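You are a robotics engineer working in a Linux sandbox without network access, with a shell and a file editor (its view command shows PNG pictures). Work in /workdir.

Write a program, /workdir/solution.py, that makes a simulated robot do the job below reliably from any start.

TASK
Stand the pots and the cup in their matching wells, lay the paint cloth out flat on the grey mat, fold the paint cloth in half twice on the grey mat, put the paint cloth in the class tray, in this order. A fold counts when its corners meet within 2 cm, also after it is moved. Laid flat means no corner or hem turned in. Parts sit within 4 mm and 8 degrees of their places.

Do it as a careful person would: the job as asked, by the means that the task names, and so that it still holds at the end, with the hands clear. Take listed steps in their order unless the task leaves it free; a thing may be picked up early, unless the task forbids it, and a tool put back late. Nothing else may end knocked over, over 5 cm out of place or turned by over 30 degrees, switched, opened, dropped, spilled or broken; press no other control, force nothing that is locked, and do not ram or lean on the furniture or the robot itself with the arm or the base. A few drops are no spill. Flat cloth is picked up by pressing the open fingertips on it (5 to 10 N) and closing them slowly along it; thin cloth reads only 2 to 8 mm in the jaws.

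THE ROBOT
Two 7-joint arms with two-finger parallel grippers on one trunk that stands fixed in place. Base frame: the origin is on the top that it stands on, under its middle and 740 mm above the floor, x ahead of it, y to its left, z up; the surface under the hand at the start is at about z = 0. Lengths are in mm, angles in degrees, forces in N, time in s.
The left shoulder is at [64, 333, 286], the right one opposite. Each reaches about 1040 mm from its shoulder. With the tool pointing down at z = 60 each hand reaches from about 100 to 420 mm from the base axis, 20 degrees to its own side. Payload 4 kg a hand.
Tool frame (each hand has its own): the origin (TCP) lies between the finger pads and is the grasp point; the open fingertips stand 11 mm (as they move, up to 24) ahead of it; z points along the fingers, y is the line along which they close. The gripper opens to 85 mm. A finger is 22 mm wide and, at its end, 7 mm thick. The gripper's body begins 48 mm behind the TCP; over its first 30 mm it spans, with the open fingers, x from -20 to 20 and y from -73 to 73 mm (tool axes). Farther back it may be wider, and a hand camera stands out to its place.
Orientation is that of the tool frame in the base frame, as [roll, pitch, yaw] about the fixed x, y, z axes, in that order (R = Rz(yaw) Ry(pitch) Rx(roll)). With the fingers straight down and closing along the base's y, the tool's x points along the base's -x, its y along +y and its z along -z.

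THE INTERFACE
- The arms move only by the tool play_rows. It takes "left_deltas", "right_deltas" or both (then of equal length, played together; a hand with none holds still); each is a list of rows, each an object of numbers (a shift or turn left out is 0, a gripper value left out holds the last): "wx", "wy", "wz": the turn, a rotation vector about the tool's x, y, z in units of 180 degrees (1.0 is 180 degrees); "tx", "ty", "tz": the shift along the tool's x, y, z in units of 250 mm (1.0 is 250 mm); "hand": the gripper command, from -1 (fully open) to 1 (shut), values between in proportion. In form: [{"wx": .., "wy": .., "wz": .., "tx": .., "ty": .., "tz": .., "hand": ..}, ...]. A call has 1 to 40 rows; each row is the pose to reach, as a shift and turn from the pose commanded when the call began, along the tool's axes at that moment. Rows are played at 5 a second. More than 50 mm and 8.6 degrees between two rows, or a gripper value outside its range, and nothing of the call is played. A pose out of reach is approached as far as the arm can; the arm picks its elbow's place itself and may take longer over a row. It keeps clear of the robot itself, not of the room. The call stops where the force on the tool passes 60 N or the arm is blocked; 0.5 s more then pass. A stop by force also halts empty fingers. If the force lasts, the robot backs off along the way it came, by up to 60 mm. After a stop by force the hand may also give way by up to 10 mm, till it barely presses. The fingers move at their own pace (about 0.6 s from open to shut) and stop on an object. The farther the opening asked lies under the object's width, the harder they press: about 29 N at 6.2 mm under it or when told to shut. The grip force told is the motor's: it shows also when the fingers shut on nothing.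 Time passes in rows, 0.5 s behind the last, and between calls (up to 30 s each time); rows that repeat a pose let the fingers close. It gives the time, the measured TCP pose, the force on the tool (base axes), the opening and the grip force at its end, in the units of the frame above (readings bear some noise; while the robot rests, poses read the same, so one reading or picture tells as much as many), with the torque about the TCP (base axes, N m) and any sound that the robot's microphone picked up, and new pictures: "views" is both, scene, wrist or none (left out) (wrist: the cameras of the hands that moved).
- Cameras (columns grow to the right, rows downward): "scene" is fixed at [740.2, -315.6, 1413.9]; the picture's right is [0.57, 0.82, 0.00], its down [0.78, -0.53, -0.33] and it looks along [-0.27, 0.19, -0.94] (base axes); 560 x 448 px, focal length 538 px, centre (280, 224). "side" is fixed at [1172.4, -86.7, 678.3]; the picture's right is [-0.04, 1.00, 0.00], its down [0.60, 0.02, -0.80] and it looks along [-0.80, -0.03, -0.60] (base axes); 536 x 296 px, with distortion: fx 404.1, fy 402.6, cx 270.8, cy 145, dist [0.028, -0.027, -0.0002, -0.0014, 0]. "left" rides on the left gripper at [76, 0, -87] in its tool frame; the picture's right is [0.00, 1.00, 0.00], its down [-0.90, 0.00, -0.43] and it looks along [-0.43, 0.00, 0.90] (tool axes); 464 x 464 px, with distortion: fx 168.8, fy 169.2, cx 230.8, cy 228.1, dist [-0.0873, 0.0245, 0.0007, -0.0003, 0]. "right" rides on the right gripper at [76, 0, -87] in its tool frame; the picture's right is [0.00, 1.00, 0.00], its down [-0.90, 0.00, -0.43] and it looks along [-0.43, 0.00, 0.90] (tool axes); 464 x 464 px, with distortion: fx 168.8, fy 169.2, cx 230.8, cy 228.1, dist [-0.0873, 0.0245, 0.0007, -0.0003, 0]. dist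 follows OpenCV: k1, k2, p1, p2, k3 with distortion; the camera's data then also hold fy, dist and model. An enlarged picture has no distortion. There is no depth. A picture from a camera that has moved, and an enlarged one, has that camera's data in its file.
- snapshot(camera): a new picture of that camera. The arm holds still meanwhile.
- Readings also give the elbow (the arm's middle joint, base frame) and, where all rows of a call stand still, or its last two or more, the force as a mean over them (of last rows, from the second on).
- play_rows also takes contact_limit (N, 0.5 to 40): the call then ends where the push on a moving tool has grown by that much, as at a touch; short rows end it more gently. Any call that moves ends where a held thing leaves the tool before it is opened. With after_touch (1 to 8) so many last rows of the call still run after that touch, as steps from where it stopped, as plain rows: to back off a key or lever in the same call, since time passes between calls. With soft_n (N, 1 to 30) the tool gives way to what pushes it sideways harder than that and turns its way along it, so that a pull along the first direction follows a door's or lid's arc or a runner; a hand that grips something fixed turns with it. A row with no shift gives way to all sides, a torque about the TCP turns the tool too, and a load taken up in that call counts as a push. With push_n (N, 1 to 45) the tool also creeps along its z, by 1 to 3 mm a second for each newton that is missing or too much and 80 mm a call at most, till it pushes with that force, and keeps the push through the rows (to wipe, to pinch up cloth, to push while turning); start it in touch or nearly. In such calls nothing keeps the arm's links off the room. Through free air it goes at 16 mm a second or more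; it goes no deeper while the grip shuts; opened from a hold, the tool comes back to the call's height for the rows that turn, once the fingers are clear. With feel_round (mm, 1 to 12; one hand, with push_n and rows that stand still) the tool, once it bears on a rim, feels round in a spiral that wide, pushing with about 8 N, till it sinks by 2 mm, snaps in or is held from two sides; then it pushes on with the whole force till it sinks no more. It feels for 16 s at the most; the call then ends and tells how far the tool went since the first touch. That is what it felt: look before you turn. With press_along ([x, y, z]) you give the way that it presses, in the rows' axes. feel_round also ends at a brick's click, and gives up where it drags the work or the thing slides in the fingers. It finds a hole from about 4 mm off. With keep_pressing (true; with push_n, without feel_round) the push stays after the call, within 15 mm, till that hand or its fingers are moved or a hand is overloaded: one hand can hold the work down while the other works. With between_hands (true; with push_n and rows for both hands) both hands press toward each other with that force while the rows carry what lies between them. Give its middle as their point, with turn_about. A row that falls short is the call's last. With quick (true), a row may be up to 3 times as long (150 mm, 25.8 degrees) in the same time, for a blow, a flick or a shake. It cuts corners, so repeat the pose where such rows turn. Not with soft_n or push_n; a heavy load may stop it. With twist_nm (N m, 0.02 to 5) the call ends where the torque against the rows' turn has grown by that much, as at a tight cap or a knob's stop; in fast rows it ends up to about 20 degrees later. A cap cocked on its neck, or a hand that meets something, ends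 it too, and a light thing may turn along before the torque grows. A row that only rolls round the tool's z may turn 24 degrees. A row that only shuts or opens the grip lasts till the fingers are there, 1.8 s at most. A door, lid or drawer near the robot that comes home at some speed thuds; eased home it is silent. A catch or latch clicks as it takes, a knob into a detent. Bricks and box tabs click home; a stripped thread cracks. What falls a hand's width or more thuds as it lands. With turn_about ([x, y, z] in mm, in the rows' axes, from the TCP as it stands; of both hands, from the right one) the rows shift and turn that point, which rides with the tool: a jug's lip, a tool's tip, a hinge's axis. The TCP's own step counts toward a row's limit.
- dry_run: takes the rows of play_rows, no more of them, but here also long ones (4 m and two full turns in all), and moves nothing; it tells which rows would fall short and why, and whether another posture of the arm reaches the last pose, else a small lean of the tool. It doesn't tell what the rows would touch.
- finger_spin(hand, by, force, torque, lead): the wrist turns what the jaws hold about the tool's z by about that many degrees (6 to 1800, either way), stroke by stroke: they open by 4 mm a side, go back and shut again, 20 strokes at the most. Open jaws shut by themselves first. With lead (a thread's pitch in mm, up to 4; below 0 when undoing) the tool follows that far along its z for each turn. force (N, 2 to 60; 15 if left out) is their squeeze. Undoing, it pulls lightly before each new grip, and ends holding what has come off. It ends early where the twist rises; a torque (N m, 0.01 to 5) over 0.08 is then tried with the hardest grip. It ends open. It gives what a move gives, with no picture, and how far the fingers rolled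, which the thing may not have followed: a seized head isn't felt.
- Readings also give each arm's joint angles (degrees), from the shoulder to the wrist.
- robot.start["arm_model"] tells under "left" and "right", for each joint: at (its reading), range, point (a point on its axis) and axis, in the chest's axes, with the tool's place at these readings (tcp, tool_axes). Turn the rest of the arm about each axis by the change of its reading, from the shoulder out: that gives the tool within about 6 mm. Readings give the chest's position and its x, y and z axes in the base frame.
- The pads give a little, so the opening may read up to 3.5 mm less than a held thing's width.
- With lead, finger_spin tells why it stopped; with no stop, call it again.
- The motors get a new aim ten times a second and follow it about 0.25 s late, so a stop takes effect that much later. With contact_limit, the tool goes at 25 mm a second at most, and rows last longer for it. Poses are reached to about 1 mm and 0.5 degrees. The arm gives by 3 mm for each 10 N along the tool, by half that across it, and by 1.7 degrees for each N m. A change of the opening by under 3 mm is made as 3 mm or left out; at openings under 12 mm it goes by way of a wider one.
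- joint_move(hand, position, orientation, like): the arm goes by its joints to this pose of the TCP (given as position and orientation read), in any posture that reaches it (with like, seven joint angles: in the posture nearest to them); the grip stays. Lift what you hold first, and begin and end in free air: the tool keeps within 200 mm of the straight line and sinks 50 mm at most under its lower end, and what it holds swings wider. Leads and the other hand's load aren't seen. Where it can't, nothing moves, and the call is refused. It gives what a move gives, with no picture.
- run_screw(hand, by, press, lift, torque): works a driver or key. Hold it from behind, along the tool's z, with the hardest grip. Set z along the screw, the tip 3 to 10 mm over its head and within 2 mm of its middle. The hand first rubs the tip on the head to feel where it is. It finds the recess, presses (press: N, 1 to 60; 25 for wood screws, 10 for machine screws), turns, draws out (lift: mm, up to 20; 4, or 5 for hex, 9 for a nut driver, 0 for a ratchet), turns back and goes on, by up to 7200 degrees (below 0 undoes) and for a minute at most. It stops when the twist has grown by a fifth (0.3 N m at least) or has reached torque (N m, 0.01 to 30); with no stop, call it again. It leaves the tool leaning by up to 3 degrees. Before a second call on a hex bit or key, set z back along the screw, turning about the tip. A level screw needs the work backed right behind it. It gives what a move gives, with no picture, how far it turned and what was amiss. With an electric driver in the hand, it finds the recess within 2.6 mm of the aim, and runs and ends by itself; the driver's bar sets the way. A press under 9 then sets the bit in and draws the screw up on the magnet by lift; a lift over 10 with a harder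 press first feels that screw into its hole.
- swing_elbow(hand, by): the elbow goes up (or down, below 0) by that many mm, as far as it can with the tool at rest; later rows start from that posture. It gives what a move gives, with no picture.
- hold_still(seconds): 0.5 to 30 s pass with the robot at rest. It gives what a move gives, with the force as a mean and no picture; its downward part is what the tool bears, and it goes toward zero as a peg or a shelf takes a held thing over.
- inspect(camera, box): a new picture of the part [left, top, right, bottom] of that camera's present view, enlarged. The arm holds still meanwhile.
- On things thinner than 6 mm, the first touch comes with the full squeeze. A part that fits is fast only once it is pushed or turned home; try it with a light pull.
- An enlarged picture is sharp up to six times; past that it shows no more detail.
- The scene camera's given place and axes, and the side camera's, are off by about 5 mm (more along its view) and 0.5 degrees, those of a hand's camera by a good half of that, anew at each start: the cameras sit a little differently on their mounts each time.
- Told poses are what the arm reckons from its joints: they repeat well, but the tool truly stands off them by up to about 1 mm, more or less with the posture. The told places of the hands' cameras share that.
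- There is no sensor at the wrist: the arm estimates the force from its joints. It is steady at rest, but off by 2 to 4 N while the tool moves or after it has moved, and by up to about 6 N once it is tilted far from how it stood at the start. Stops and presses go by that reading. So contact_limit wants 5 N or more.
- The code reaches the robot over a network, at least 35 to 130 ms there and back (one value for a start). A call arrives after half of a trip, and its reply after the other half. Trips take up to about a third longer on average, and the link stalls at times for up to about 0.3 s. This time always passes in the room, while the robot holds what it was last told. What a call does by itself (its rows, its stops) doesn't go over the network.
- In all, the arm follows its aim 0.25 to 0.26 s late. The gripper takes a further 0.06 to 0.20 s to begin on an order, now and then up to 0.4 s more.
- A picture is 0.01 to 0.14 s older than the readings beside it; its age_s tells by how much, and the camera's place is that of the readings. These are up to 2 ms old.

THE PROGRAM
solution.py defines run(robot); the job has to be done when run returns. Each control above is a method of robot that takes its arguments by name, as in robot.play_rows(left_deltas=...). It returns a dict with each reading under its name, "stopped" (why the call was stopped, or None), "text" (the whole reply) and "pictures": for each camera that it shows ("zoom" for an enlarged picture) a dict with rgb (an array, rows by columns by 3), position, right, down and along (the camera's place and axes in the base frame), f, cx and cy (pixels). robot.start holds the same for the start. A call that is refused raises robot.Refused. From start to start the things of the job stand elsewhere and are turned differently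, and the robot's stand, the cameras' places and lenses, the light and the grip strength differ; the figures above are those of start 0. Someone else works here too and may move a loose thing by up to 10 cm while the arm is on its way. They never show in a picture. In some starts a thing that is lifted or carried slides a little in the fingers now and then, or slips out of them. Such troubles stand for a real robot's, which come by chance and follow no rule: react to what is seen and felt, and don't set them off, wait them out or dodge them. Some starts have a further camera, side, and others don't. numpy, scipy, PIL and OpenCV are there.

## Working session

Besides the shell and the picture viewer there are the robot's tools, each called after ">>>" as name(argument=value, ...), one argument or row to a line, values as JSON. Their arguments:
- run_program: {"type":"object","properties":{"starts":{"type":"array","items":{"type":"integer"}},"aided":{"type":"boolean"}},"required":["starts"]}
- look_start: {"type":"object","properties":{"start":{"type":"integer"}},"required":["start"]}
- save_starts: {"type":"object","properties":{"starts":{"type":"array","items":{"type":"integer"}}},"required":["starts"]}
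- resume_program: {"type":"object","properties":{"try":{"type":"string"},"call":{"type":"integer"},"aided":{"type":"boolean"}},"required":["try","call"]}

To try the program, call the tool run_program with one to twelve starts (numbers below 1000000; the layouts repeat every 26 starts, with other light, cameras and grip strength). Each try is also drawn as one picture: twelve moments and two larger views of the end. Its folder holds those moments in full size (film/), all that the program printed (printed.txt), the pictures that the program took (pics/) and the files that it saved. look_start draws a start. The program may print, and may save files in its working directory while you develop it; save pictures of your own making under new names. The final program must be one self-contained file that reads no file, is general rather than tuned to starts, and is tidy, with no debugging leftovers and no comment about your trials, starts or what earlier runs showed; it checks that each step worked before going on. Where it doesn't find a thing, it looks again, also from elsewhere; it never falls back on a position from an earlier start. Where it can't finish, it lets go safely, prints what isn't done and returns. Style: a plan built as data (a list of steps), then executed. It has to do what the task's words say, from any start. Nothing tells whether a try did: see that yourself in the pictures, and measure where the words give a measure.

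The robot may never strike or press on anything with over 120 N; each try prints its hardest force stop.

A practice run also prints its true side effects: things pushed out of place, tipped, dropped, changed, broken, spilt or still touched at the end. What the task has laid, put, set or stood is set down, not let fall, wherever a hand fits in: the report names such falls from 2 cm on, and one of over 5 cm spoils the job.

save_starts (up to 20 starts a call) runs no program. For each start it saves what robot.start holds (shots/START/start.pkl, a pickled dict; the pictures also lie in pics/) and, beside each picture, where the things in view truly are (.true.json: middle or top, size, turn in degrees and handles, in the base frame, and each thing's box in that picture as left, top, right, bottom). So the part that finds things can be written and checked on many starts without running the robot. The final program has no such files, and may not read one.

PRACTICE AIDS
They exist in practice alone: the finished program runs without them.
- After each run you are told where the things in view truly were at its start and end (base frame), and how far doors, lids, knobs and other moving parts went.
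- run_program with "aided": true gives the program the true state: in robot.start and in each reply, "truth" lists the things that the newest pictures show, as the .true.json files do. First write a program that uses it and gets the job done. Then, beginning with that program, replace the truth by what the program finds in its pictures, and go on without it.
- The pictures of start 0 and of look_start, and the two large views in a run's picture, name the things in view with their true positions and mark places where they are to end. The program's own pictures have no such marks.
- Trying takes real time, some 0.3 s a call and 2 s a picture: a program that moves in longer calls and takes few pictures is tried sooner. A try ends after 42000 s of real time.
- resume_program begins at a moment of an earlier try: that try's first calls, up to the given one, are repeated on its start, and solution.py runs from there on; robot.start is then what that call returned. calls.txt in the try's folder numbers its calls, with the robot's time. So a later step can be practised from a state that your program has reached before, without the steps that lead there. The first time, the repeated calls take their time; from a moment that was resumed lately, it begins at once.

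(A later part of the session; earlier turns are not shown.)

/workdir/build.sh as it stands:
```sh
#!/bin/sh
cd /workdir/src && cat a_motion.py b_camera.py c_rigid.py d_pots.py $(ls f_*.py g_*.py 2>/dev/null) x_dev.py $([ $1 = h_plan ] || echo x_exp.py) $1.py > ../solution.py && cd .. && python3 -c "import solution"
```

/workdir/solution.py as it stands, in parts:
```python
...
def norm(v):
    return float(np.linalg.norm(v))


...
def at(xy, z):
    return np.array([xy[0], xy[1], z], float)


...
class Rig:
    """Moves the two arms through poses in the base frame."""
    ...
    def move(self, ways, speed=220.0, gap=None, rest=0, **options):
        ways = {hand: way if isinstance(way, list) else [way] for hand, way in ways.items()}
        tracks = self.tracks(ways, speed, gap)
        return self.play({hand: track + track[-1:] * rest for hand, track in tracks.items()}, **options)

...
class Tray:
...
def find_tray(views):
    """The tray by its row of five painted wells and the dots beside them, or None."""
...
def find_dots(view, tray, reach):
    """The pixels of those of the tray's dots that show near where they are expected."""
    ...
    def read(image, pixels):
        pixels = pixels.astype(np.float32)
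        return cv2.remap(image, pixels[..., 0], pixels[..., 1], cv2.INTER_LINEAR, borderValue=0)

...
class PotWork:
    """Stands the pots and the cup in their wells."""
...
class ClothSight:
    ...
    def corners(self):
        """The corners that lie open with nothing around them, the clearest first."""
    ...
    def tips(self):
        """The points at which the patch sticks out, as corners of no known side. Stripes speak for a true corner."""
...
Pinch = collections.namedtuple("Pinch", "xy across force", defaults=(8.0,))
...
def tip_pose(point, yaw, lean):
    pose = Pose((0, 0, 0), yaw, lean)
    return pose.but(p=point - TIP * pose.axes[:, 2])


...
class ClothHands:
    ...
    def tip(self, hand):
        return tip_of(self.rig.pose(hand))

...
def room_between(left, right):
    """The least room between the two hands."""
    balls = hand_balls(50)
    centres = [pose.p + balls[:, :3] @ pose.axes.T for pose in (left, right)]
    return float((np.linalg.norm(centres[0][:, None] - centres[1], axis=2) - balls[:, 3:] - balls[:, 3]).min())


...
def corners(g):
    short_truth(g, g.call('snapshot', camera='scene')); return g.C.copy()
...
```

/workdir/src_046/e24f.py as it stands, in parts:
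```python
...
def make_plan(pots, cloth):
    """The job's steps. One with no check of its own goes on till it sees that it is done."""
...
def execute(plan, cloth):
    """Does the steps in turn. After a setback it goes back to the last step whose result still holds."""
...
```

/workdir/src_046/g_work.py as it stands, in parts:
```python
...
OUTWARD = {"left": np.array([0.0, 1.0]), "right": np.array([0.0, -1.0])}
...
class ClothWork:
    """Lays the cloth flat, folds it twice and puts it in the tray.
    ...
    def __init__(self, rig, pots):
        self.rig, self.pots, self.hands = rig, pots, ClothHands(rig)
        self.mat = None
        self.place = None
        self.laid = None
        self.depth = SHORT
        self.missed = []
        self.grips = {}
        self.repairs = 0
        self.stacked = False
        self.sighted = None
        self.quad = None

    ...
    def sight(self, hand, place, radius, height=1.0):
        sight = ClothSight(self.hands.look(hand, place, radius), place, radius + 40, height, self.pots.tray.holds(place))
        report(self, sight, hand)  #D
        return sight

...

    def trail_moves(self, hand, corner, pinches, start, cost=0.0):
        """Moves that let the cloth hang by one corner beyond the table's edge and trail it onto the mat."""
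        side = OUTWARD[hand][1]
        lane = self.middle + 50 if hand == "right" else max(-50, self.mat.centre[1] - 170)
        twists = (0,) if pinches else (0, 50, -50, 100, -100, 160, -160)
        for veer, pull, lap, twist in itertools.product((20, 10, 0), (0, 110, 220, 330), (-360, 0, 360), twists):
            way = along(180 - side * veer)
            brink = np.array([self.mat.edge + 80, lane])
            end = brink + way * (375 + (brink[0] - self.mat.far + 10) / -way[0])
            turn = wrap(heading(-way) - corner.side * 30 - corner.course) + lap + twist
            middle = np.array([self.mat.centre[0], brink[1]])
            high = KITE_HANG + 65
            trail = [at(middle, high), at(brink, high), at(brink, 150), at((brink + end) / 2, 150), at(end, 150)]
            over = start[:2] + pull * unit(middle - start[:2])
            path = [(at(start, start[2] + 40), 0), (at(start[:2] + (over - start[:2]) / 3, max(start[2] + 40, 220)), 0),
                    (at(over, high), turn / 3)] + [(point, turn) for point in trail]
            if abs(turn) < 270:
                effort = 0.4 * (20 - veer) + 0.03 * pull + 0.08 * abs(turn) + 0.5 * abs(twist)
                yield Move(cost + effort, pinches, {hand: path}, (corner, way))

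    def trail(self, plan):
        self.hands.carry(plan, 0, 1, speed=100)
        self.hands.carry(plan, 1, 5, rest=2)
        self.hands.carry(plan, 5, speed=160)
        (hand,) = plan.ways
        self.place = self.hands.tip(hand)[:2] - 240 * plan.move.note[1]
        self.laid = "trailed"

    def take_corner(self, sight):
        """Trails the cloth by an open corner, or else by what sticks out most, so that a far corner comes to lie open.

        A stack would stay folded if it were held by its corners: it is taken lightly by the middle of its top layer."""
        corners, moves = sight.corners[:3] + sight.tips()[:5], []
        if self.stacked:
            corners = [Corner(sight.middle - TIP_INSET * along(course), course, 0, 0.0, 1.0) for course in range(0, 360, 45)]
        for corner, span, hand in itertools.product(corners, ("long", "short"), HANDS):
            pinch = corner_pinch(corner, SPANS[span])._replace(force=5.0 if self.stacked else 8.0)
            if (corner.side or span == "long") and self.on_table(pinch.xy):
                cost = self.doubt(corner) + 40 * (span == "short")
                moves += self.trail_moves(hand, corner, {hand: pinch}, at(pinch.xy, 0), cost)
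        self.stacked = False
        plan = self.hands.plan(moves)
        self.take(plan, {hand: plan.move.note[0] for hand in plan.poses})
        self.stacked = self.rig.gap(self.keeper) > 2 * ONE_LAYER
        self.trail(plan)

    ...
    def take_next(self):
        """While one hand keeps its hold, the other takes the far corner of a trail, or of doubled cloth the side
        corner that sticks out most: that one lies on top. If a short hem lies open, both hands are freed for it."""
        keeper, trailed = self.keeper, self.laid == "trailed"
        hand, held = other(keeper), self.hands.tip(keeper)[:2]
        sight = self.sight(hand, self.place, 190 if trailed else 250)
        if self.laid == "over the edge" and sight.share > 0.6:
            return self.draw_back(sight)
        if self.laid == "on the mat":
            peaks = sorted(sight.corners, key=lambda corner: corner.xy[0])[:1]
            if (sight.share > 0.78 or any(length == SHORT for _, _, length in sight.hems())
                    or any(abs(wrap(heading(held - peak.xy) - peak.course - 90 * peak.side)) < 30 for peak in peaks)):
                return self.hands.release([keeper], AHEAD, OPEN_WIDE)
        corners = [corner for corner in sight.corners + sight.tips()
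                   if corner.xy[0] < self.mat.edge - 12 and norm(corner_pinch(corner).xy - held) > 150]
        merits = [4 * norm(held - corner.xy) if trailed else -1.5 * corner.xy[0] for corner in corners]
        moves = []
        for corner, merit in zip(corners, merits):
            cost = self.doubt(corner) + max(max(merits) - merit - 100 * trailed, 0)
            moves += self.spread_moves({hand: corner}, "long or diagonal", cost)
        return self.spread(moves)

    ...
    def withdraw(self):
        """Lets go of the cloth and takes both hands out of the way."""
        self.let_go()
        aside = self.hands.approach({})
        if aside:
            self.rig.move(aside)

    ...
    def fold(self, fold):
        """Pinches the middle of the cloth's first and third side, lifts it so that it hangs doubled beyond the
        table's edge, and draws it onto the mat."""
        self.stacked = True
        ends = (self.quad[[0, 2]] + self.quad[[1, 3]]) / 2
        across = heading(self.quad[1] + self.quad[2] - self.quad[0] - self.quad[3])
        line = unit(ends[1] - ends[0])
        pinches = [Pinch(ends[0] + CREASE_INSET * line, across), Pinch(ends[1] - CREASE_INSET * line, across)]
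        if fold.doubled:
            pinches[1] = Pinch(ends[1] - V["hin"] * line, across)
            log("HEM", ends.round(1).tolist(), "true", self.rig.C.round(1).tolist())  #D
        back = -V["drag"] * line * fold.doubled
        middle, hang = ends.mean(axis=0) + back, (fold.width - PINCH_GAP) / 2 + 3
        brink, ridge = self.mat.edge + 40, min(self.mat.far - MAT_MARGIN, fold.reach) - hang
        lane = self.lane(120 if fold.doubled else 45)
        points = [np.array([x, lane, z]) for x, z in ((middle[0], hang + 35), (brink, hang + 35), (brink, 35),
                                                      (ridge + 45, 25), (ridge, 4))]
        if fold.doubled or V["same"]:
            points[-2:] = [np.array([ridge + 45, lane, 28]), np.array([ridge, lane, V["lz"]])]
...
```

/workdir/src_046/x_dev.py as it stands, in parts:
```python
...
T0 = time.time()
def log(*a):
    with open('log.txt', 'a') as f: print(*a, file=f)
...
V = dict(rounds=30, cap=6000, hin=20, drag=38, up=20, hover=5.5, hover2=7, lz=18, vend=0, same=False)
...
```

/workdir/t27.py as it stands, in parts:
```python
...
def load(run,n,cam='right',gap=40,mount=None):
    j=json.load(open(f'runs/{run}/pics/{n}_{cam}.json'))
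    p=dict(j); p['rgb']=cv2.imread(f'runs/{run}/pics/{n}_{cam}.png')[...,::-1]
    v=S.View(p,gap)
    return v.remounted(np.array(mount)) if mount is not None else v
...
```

```bash
cd /workdir; grep -n "SIGHT\|SPAN\|PINCH\|MISHAP\|FLAT\|FOLDED\|END" runs/046_start114/log.txt | sed -n '38,80p' | cut -c1-170; ls runs/046_start114/ | tr '\n' ' '; python3 - <<'E'
import cv2,numpy as np
ims=[cv2.resize(cv2.imread(f'runs/046_start114/sight{n:02d}.png'),(330,330)) for n in (7,8,10,13,14,17)]
cv2.imwrite('v/a.png',np.vstack([np.hstack(ims[:3]),np.hstack(ims[3:])]))
E
```

```text
447:SIGHT 18 right 734.6 ('[[576,-20,11],[342,116,10],[216,71,135],[482,132,14]]', 0.31) [(3, 8, 1, 0.95, 1.0)]
453:PINCH {'right': (2.8, 8, np.float64(2.1))}
458:SPAN long or diagonal 411 {'left': 0.3, 'right': 0.45}
465:SIGHT 19 left 766.9 ('[[510,-38,5],[493,233,1],[411,275,1],[341,109,5]]', 0.39) [(3, 3, -1, 0.94, 1.0), (0, 40, 1, 0.62, 1.0)]
468:SIGHT 20 right 773.5 ('[[510,-76,1],[493,233,1],[411,275,1],[341,109,5]]', 0.4) [(3, 1, -1, 0.91, 1.0)]
474:PINCH {'left': (3.1, 9, np.float64(2.1))}
479:SIGHT 21 right 805.8 ('[[325,84,4],[546,112,29],[500,-6,4],[208,50,132]]', 0.37) [(1, 7, -1, 0.59, 1.0)]
485:PINCH {'right': (5.9, 7, np.float64(3.4))}
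490:SPAN long or diagonal 360 {'left': 0.76, 'right': 0.29}
497:SIGHT 22 right 835.6 ('[[348,293,10],[512,-33,4],[417,21,1],[506,369,16]]', 0.5) [(0, 6, 1, 1.0, 1.0)]
503:SIGHT 23 right 849.4 ('[[348,293,10],[514,-33,4],[417,21,1],[531,367,1]]', 0.52) [(0, 6, 1, 0.98, 1.0)]
509:PINCH {'left': (2.5, 10, np.float64(1.0))}
514:SIGHT 24 right 877.4 ('[[213,59,132],[501,107,1],[593,62,13],[369,53,3]]', 0.36) [(2, 5, 1, 0.81, 1.0)]
520:PINCH {'right': (10.4, 8, np.float64(1.9))}
524:SPAN long or diagonal 440 {'left': 0.83, 'right': 0.51}
531:SIGHT 25 right 908.5 ('[[500,409,17],[327,83,9],[527,-59,1],[343,280,1]]', 0.55) [(3, 3, 1, 0.99, 1.0), (1, 4, -1, 0.87, 1.0)]
537:PINCH {'right': (2.5, 10, np.float64(2.7))}
542:SPAN long or diagonal 370 {'left': 0.68, 'right': 0.87}
549:SIGHT 26 left 937.1 ('[[699,349,-35],[644,-21,4],[475,-48,1],[450,347,1]]', 0.79) [(3, 5, 1, 1.0, 1.0), (2, 2, -1, 0.99, 1.0), (0, 47, -1, 0.59, 1.0)]
559:SIGHT 27 right 955.7 ('[[591,350,1],[583,-41,1],[310,-42,1],[314,349,1]]', 0.99) [(0, 4, -1, 1.0, 1.0), (3, 3, 1, 0.98, 1.0), (2, 0, -1, 0.93, 1.0), (1, 2, 1, 0.85, 1
560:FLAT 955.7 0.99
567:PINCH {'left': (2.8, 8, np.float64(2.5)), 'right': (2.8, 8, np.float64(1.5))}
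594:END 972.1 6872
calls.txt film film.png log.txt pics printed.txt sight01.png sight02.png sight03.png sight04.png sight05.png sight06.png sight07.png sight08.png sight09.png sight10.png sight11.png sight12.png sight13.png sight14.png sight15.png sight16.png sight17.png sight18.png sight19.png sight20.png sight21.png sight22.png sight23.png sight24.png sight25.png sight26.png sight27.png solution.py x01_foldlift_left.png x02_foldhang_scene.png x03_foldlaid_scene.png 
```

View /workdir/v/a.png

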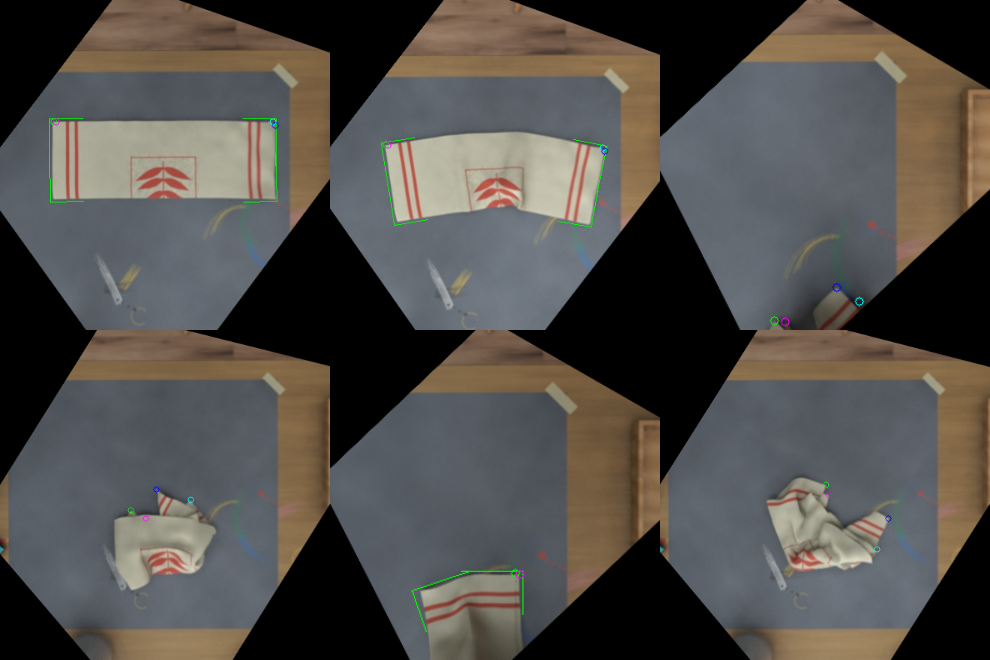

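```bash
cd /workdir; for f in runs/03[4-9]*/log.txt runs/04*/log.txt; do awk -v f=$f '/^HEM/{h=$0; n=0} /^  plan/{if(h&&n==0)p=$0} /^PINCH/{if(h){n++; if(n==1){print substr(f,6,12), substr(h,1,38), $0; q=1} if(n==2){print "              ",$0; h=""}}} /^MISHAP/{h=""}' $f; done | sed 's/np.float64//g' | cut -c1-150 | head -60
```

```text
037_start1/l HEM [[384.7, 125.9], [523.9, 126.8]] t PINCH {'right': (6.0, 8), 'left': (6.8, 9)}
037_start13/ HEM [[384.1, 122.3], [522.3, 119.9]] t PINCH {'right': (2.4, 6), 'left': (4.3, 7)}
037_start16/ HEM [[381.4, 129.7], [519.0, 129.1]] t PINCH {'right': (4.0, 6), 'left': (6.8, 7)}
037_start17/ HEM [[381.5, 129.2], [518.5, 127.8]] t PINCH {'right': (3.6, 5), 'left': (6.4, 14)}
037_start20/ HEM [[383.9, 126.1], [522.1, 126.5]] t PINCH {'right': (5.5, 6), 'left': (6.5, 10)}
037_start22/ HEM [[384.0, -2.7], [523.5, -0.5]] tru PINCH {'right': (4.3, 6), 'left': (4.3, 6)}
037_start31/ HEM [[383.7, 127.2], [522.2, 129.4]] t PINCH {'right': (3.6, 6), 'left': (4.8, 9)}
037_start4/l HEM [[384.8, 127.0], [523.7, 126.7]] t PINCH {'right': (4.0, 7), 'left': (3.2, 8)}
037_start5/l HEM [[380.2, 129.0], [518.1, 127.5]] t PINCH {'right': (4.4, 6), 'left': (4.0, 7)}
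037_start7/l HEM [[380.2, 77.5], [518.1, 77.5]] tru PINCH {'right': (4.5, 6), 'left': (4.8, 8)}
043_start7/l HEM [[378.8, 80.2], [516.8, 80.2]] tru PINCH {'right': (3.9, 7, (3.1))}
               PINCH {'left': (4.5, 2, -4.5)}
044_start7/l HEM [[378.8, 74.2], [516.8, 74.2]] tru PINCH {'right': (3.9, 6, (2.4))}
               PINCH {'left': (5.7, -3, -12)}
045_start7/l HEM [[378.8, 77.2], [516.8, 77.2]] tru PINCH {'right': (3.3, 8, (2.7))}
               PINCH {'left': (4.8, 0, -7)}
046_start114 HEM [[381.7, 179.5], [520.2, 179.3]] t PINCH {'right': (0.3, 6, (3.3))}
```

```bash
cd /workdir; ./build.sh h_plan; python3 - <<'E'
from solution import *
for d in (110,104,98,94):
    for lean in (18,24):
        a=tip_pose(np.array([400,100,4.]),180,(-lean,0)); b=tip_pose(np.array([400+d,100,4.]),180,(lean,0))
        print(d,lean,round(room_between(a,b),1),end=' | ')
E
```

```text
(no output)
```

```bash
cd /workdir; python3 - <<'E'
p='src/g_work.py'; s=open(p).read()
s=s.replace('''    def trail_moves(self, hand, corner, pinches, start, cost=0.0):
        """Moves that let the cloth hang by one corner beyond the table's edge and trail it onto the mat."""
        side = OUTWARD[hand][1]
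''','''    def trail_moves(self, hand, corner, pinches, start, cost=0.0):
        """Moves that let the cloth hang by one corner beyond the table's edge and trail it onto the mat.

        Cloth that hangs short is trailed low, so that its far end comes to lie well away from the hand."""
        side = OUTWARD[hand][1]
        length, low = (310, 35) if self.hangs_short else (375, 150)
''')
s=s.replace("end = brink + way * (375 + (brink[0]","end = brink + way * (length + (brink[0]")
s=s.replace("at(brink, 150), at((brink + end) / 2, 150), at(end, 150)]","at(brink, low), at((brink + end) / 2, low), at(end, low)]")
s=s.replace("self.place = self.hands.tip(hand)[:2] - 240 * plan.move.note[1]","self.place = self.hands.tip(hand)[:2] - (190 if self.hangs_short else 240) * plan.move.note[1]")
s=s.replace('''        corners, moves = sight.corners[:3] + sight.tips()[:5], []
        if self.stacked:''','''        corners, moves, self.hangs_short = sight.corners[:3] + sight.tips()[:5], [], self.stacked
        if self.stacked:''')
s=s.replace('''        merits = [4 * norm(held''','''        self.hangs_short = trailed and not corners
        merits = [4 * norm(held''')
s=s.replace('''        self.stacked = False
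        span = self.hands.stretch''','''        self.stacked = self.hangs_short = False
        span = self.hands.stretch''')
s=s.replace("        self.stacked = False\n        self.sighted = None","        self.stacked = False\n        self.hangs_short = False\n        self.sighted = None")
s=s.replace('''            pinches[1] = Pinch(ends[1] - V["hin"] * line, across)
''','''            pinches = [Pinch(ends[0] + V["cin"] * line, across), Pinch(ends[1] - V["hin"] * line, across)]
''')
open(p,'w').write(s)
p='src/x_dev.py'; s=open(p).read()
s=s.replace("hin=20,","hin=20, cin=17,"); open(p,'w').write(s)
E
cat > src/e24.py <<'E'
STARTS = [130, 131, 132, 135, 137, 138, 143, 145, 147, 150, 153, 155]
TENTS = [dict(drag=34, hover=4.5, hover2=4.5), dict(drag=40, hover=6, hover2=8), dict(drag=46, hover=7, hover2=12)]
def run(robot):
    S = int(re.search(r'start(\d+)', os.getcwd())[1]); k = STARTS.index(S)
    V.update(cap=7400, rounds=40, same=bool(k % 2), cin=(15, 20)[k // 6], **TENTS[k % 3]); log('VARIANT', V)
    V['cams'] = {None: ('scene',)}; V['skip'] = ('tent', 'shut', 'trayturn', 'traywall', 'foldlift')
    rig = Rig(robot); pots = PotWork(rig); W = ClothWork(rig, pots)
    try:
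        plan = make_plan(pots, W); n = [s.what for s in plan].index('lay the cloth flat on the mat')
        execute(plan, W)
        while time.time() - T0 < 5600:
            log('AGAIN', rig.now['t']); V.update(same=not V['same'], cin=35 - V['cin']); log('VARIANT', V); execute(plan[n:], W)
        W.withdraw()
    except Exception as e:
        import traceback; log(traceback.format_exc())
    log('END', rig.now['t'], round(time.time() - T0))
E
cat src/h_plan.py src/e24.py > src/e24f.py; ./build.sh e24f; python3 t28.py | head -3; cat > t29.py <<'E'
import re,glob,sys,time
from t27 import *
from solution import *
# find_tray on the survey pictures, and with the known order on the last check pictures
for f in sorted(glob.glob('runs/046*/log.txt')+glob.glob('runs/037*/log.txt')):
    run=f[5:-8]; txt=open(f).read()
    m=re.search(r'^tray \[(.*?)\] (\S+) (\[.*?\]) \[(.*?)\]',txt,re.M)
    c=np.fromstring(m[1],sep=' '); mount=np.fromstring(m[4],sep=' ')
    pics=sorted(int(p[-13:-10]) for p in glob.glob(f'runs/{run}/pics/???_right.png'))
    t=find_tray([load(run,'%03d'%n,gap=85) for n in pics[1:3]])
    out=[run,(t.centre-c).round(),t.yaw,t.paints==eval(m[3])]
    k=0; ev=[]
    for l in txt.split('\n'):
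        if l.startswith('     .') and re.search(r'\] (right|right left|left right)$',l): k+=1
        if l.startswith('STOOD'): ev.append(k)
    for k in ev[2:6:2]+ev[-1:]:
        v=load(run,'%03d'%pics[k],gap=40,mount=mount); q=find_tray([v],t.paints)
        out.append(None if q is None else ((q.centre-c).round().tolist(),q.yaw,len(find_dots(v,q,10))))
    print(*out)
E
python3 t29.py
```

```text
Counter({5: 200, 4: 15})
('black', False) 36 36 [(0.0, '046_start125', 20), (0.01, '034_start20', 20), (0.01, '037_start13', 20), (0.02, '046_start115', 25)]
('black', True) 179 179 [(0.71, '046_start115', 143), (0.76, '046_start115', 130), (0.79, '034_start16', 66), (0.81, '037_start16', 60)]
037_start1 [-0.  3.] 0.0 True ([-2.0, -4.0], -2.5, 4) ([-0.0, -0.0], 0.0, 5) ([-0.0, -0.0], 0.0, 5)
037_start13 [ 4. -3.] 0.0 True ([1.0, -3.0], 0.0, 5) ([1.0, -3.0], 0.0, 5) ([1.0, -3.0], 0.0, 5)
037_start16 [-2.  2.] 0.0 True ([-2.0, -1.0], 0.0, 5) ([-2.0, -1.0], 0.0, 5) ([-2.0, -1.0], 0.0, 5)
037_start17 [-1.  2.] 0.0 True ([1.0, -5.0], -2.5, 5) ([2.0, -1.0], 0.0, 5) ([2.0, -1.0], 0.0, 5)
037_start20 [4. 0.] 0.0 True ([1.0, -3.0], 0.0, 5) ([-2.0, -3.0], 0.0, 5) ([-2.0, -3.0], 0.0, 5)
037_start22 [-1. -0.] 0.0 True ([1.0, -4.0], -2.5, 5) ([1.0, -4.0], -2.5, 4) ([1.0, -4.0], -2.5, 4)
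037_start31 [-4. -3.] 0.0 True ([-1.0, 0.0], 0.0, 5) ([-1.0, 0.0], 0.0, 5) ([-1.0, 0.0], 0.0, 5)
037_start4 [ 1. -2.] 0.0 True ([1.0, 1.0], 0.0, 5) ([1.0, 1.0], 0.0, 5) ([1.0, 1.0], 0.0, 5)
037_start5 [ 0. -3.] 0.0 True ([-4.0, -1.0], -2.5, 5) ([-4.0, -1.0], -2.5, 5) ([-4.0, -1.0], -2.5, 5)
037_start6 [0. 2.] 0.0 True ([0.0, -1.0], 0.0, 5) ([3.0, -1.0], 0.0, 5) ([3.0, -1.0], 0.0, 5)
037_start7 [2. 2.] 0.0 True ([-1.0, -1.0], 0.0, 5) ([-1.0, -1.0], 0.0, 5) ([-1.0, -1.0], 0.0, 5)
037_start8 [-1.  2.] 0.0 True ([-1.0, -1.0], 0.0, 5) ([-1.0, -1.0], 0.0, 5) ([-1.0, -1.0], 0.0, 5)
046_start104 [ 3. -3.] 0.0 True ([0.0, -0.0], 0.0, 5) ([0.0, -0.0], 0.0, 5) ([0.0, -0.0], 0.0, 5)
046_start106 [-3.  2.] 0.0 True ([-0.0, 2.0], 0.0, 5) ([-0.0, -1.0], 0.0, 5) ([-0.0, -1.0], 0.0, 5)
046_start107 [4. 1.] 0.0 True ([-2.0, 1.0], 0.0, 5) ([-2.0, 1.0], 0.0, 5) ([-0.0, -0.0], -2.5, 5)
046_start113 [ 2. -6.] 0.0 True ([-1.0, 0.0], 0.0, 5) ([-1.0, -3.0], 0.0, 5) ([-1.0, 0.0], 0.0, 5)
046_start114 [-1.  2.] 0.0 True ([-1.0, -1.0], 0.0, 5) ([-1.0, -1.0], 0.0, 5) ([-1.0, -1.0], 0.0, 5)
046_start115 [ 5. -1.] 0.0 True ([-2.0, -2.0], -2.5, 5) ([-1.0, 2.0], 0.0, 5) ([-1.0, 2.0], 0.0, 5)
046_start116 [-3. -1.] 0.0 True ([0.0, 2.0], 0.0, 5) ([0.0, -1.0], 0.0, 5) ([-1.0, -2.0], -2.5, 5)
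046_start118 [-1. -1.] 0.0 True ([2.0, -1.0], 0.0, 5) ([2.0, -1.0], 0.0, 5) ([2.0, -1.0], 0.0, 5)
046_start119 [0. 3.] 0.0 True ([-1.0, -1.0], -2.5, 4) ([-1.0, -1.0], -2.5, 4) ([-1.0, -1.0], -2.5, 4)
046_start122 [ 3. -0.] 0.0 True ([6.0, -6.0], 0.0, 5) ([6.0, -6.0], 0.0, 5) ([6.0, -6.0], 0.0, 5)
046_start123 [ 2. -2.] 0.0 True ([-1.0, -2.0], 0.0, 5) ([-1.0, -2.0], 0.0, 5) ([2.0, -2.0], 0.0, 5)
046_start125 [-0.  1.] 0.0 True ([-0.0, 1.0], 0.0, 5) ([-0.0, -2.0], 0.0, 5) ([-0.0, 1.0], 0.0, 5)
```

```bash
cd /workdir; cat t26.py | head -60; timeout 500 python3 t26.py 2>&1 | tail -30 | cut -c1-200
```

```text
import sys, os, numpy as np
sys.path.insert(0,'/workdir'); import solution as S; from fake import Fake
os.makedirs('/tmp/rp',exist_ok=True); os.chdir('/tmp/rp'); S.log=lambda *a: None; S.peek=lambda *a: None; S.Rig.gap=lambda s,h: 3.0
for mx,my,tall in [(360,20,0),(360,220,1),(410,20,1),(410,220,0),(360,120,0),(410,120,1)]:
    f=Fake(6,S)
    for h,p in (('right',(460,-100,330)),('left',(400,540,330))): f.yaw[h]=150; f._set(h,np.array(p),S.Pose(p,150).axes)
    f.start=dict(f.st); g=S.Rig(f); g.C=np.zeros((4,3)); P=S.PotWork(g); P.tray=S.Tray((mx+85,my-482),0,[]); P.stood=set(S.VESSELS); P.tray.paints=[p.paint for p in S.POTS]; P.check_tray=lambda: None
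    W=S.ClothWork(g,P); W.note_tray(); W.mat=S.Mat(np.array([mx,my]),mx+250,mx+290); m=W.middle; far=mx+222; S.V['same']=True
    rect=lambda c,a,b: c+np.array([[-a,b],[-a,-b],[a,-b],[a,b]])/2
    try:
        W.quad=np.roll(rect(np.array([far-195,m]),391,272),1,0) if tall else rect(np.array([far-136,m]),272,391)
        W.fold_once(); W.quad=rect(W.place,136,391); W.fold_twice(); W.quad=rect(W.place,200,136); q=W.quad
        W.put_in_tray(); print(mx,my,'ok',W.hands.tip('right').round(),round(g.pose('right').yaw),f.st['t'])
        for c in (P.tray.place(P.tray.BAY),q.mean(axis=0)):
            class Sg: corners=[]; middle=c; tips=lambda s: []
            W.stacked=True; W.take_corner(Sg()); print('   mid',W.hands.held,W.hands.tip(W.keeper).round()); W.let_go()
    except S.Mishap as e: print(mx,my,'FAIL',e)
360 20 ok [ 472. -566.   74.] 180 71.2
   mid {'right'} [ 309. -103.   35.]
   mid {'right'} [ 309. -103.   35.]
360 220 ok [ 472. -366.   74.] 180 72.8
   mid {'left'} [295. 127.  35.]
   mid {'left'} [295. 127.  35.]
410 20 ok [ 522. -566.   74.] 180 75.0
   mid {'right'} [ 359. -103.   35.]
   mid {'right'} [ 359. -103.   35.]
410 220 ok [ 522. -366.   74.] 180 71.8
   mid {'left'} [359. 203.  35.]
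   mid {'left'} [359. 203.  35.]
360 120 ok [ 472. -466.   74.] 180 70.0
   mid {'right'} [309. -28.  35.]
   mid {'left'} [309. 103.  35.]
410 120 ok [ 522. -466.   74.] 180 73.6
   mid {'right'} [359. -28.  35.]
   mid {'left'} [359. 103.  35.]
```

```bash
cd /workdir; sed -i 's/STARTS = \[130,/STARTS = [154,/' src/e24.py; cat src/h_plan.py src/e24.py > src/e24f.py; ./build.sh e24f; head -1 src/e24.py
```

```text
STARTS = [154, 131, 132, 135, 137, 138, 143, 145, 147, 150, 153, 155]
```

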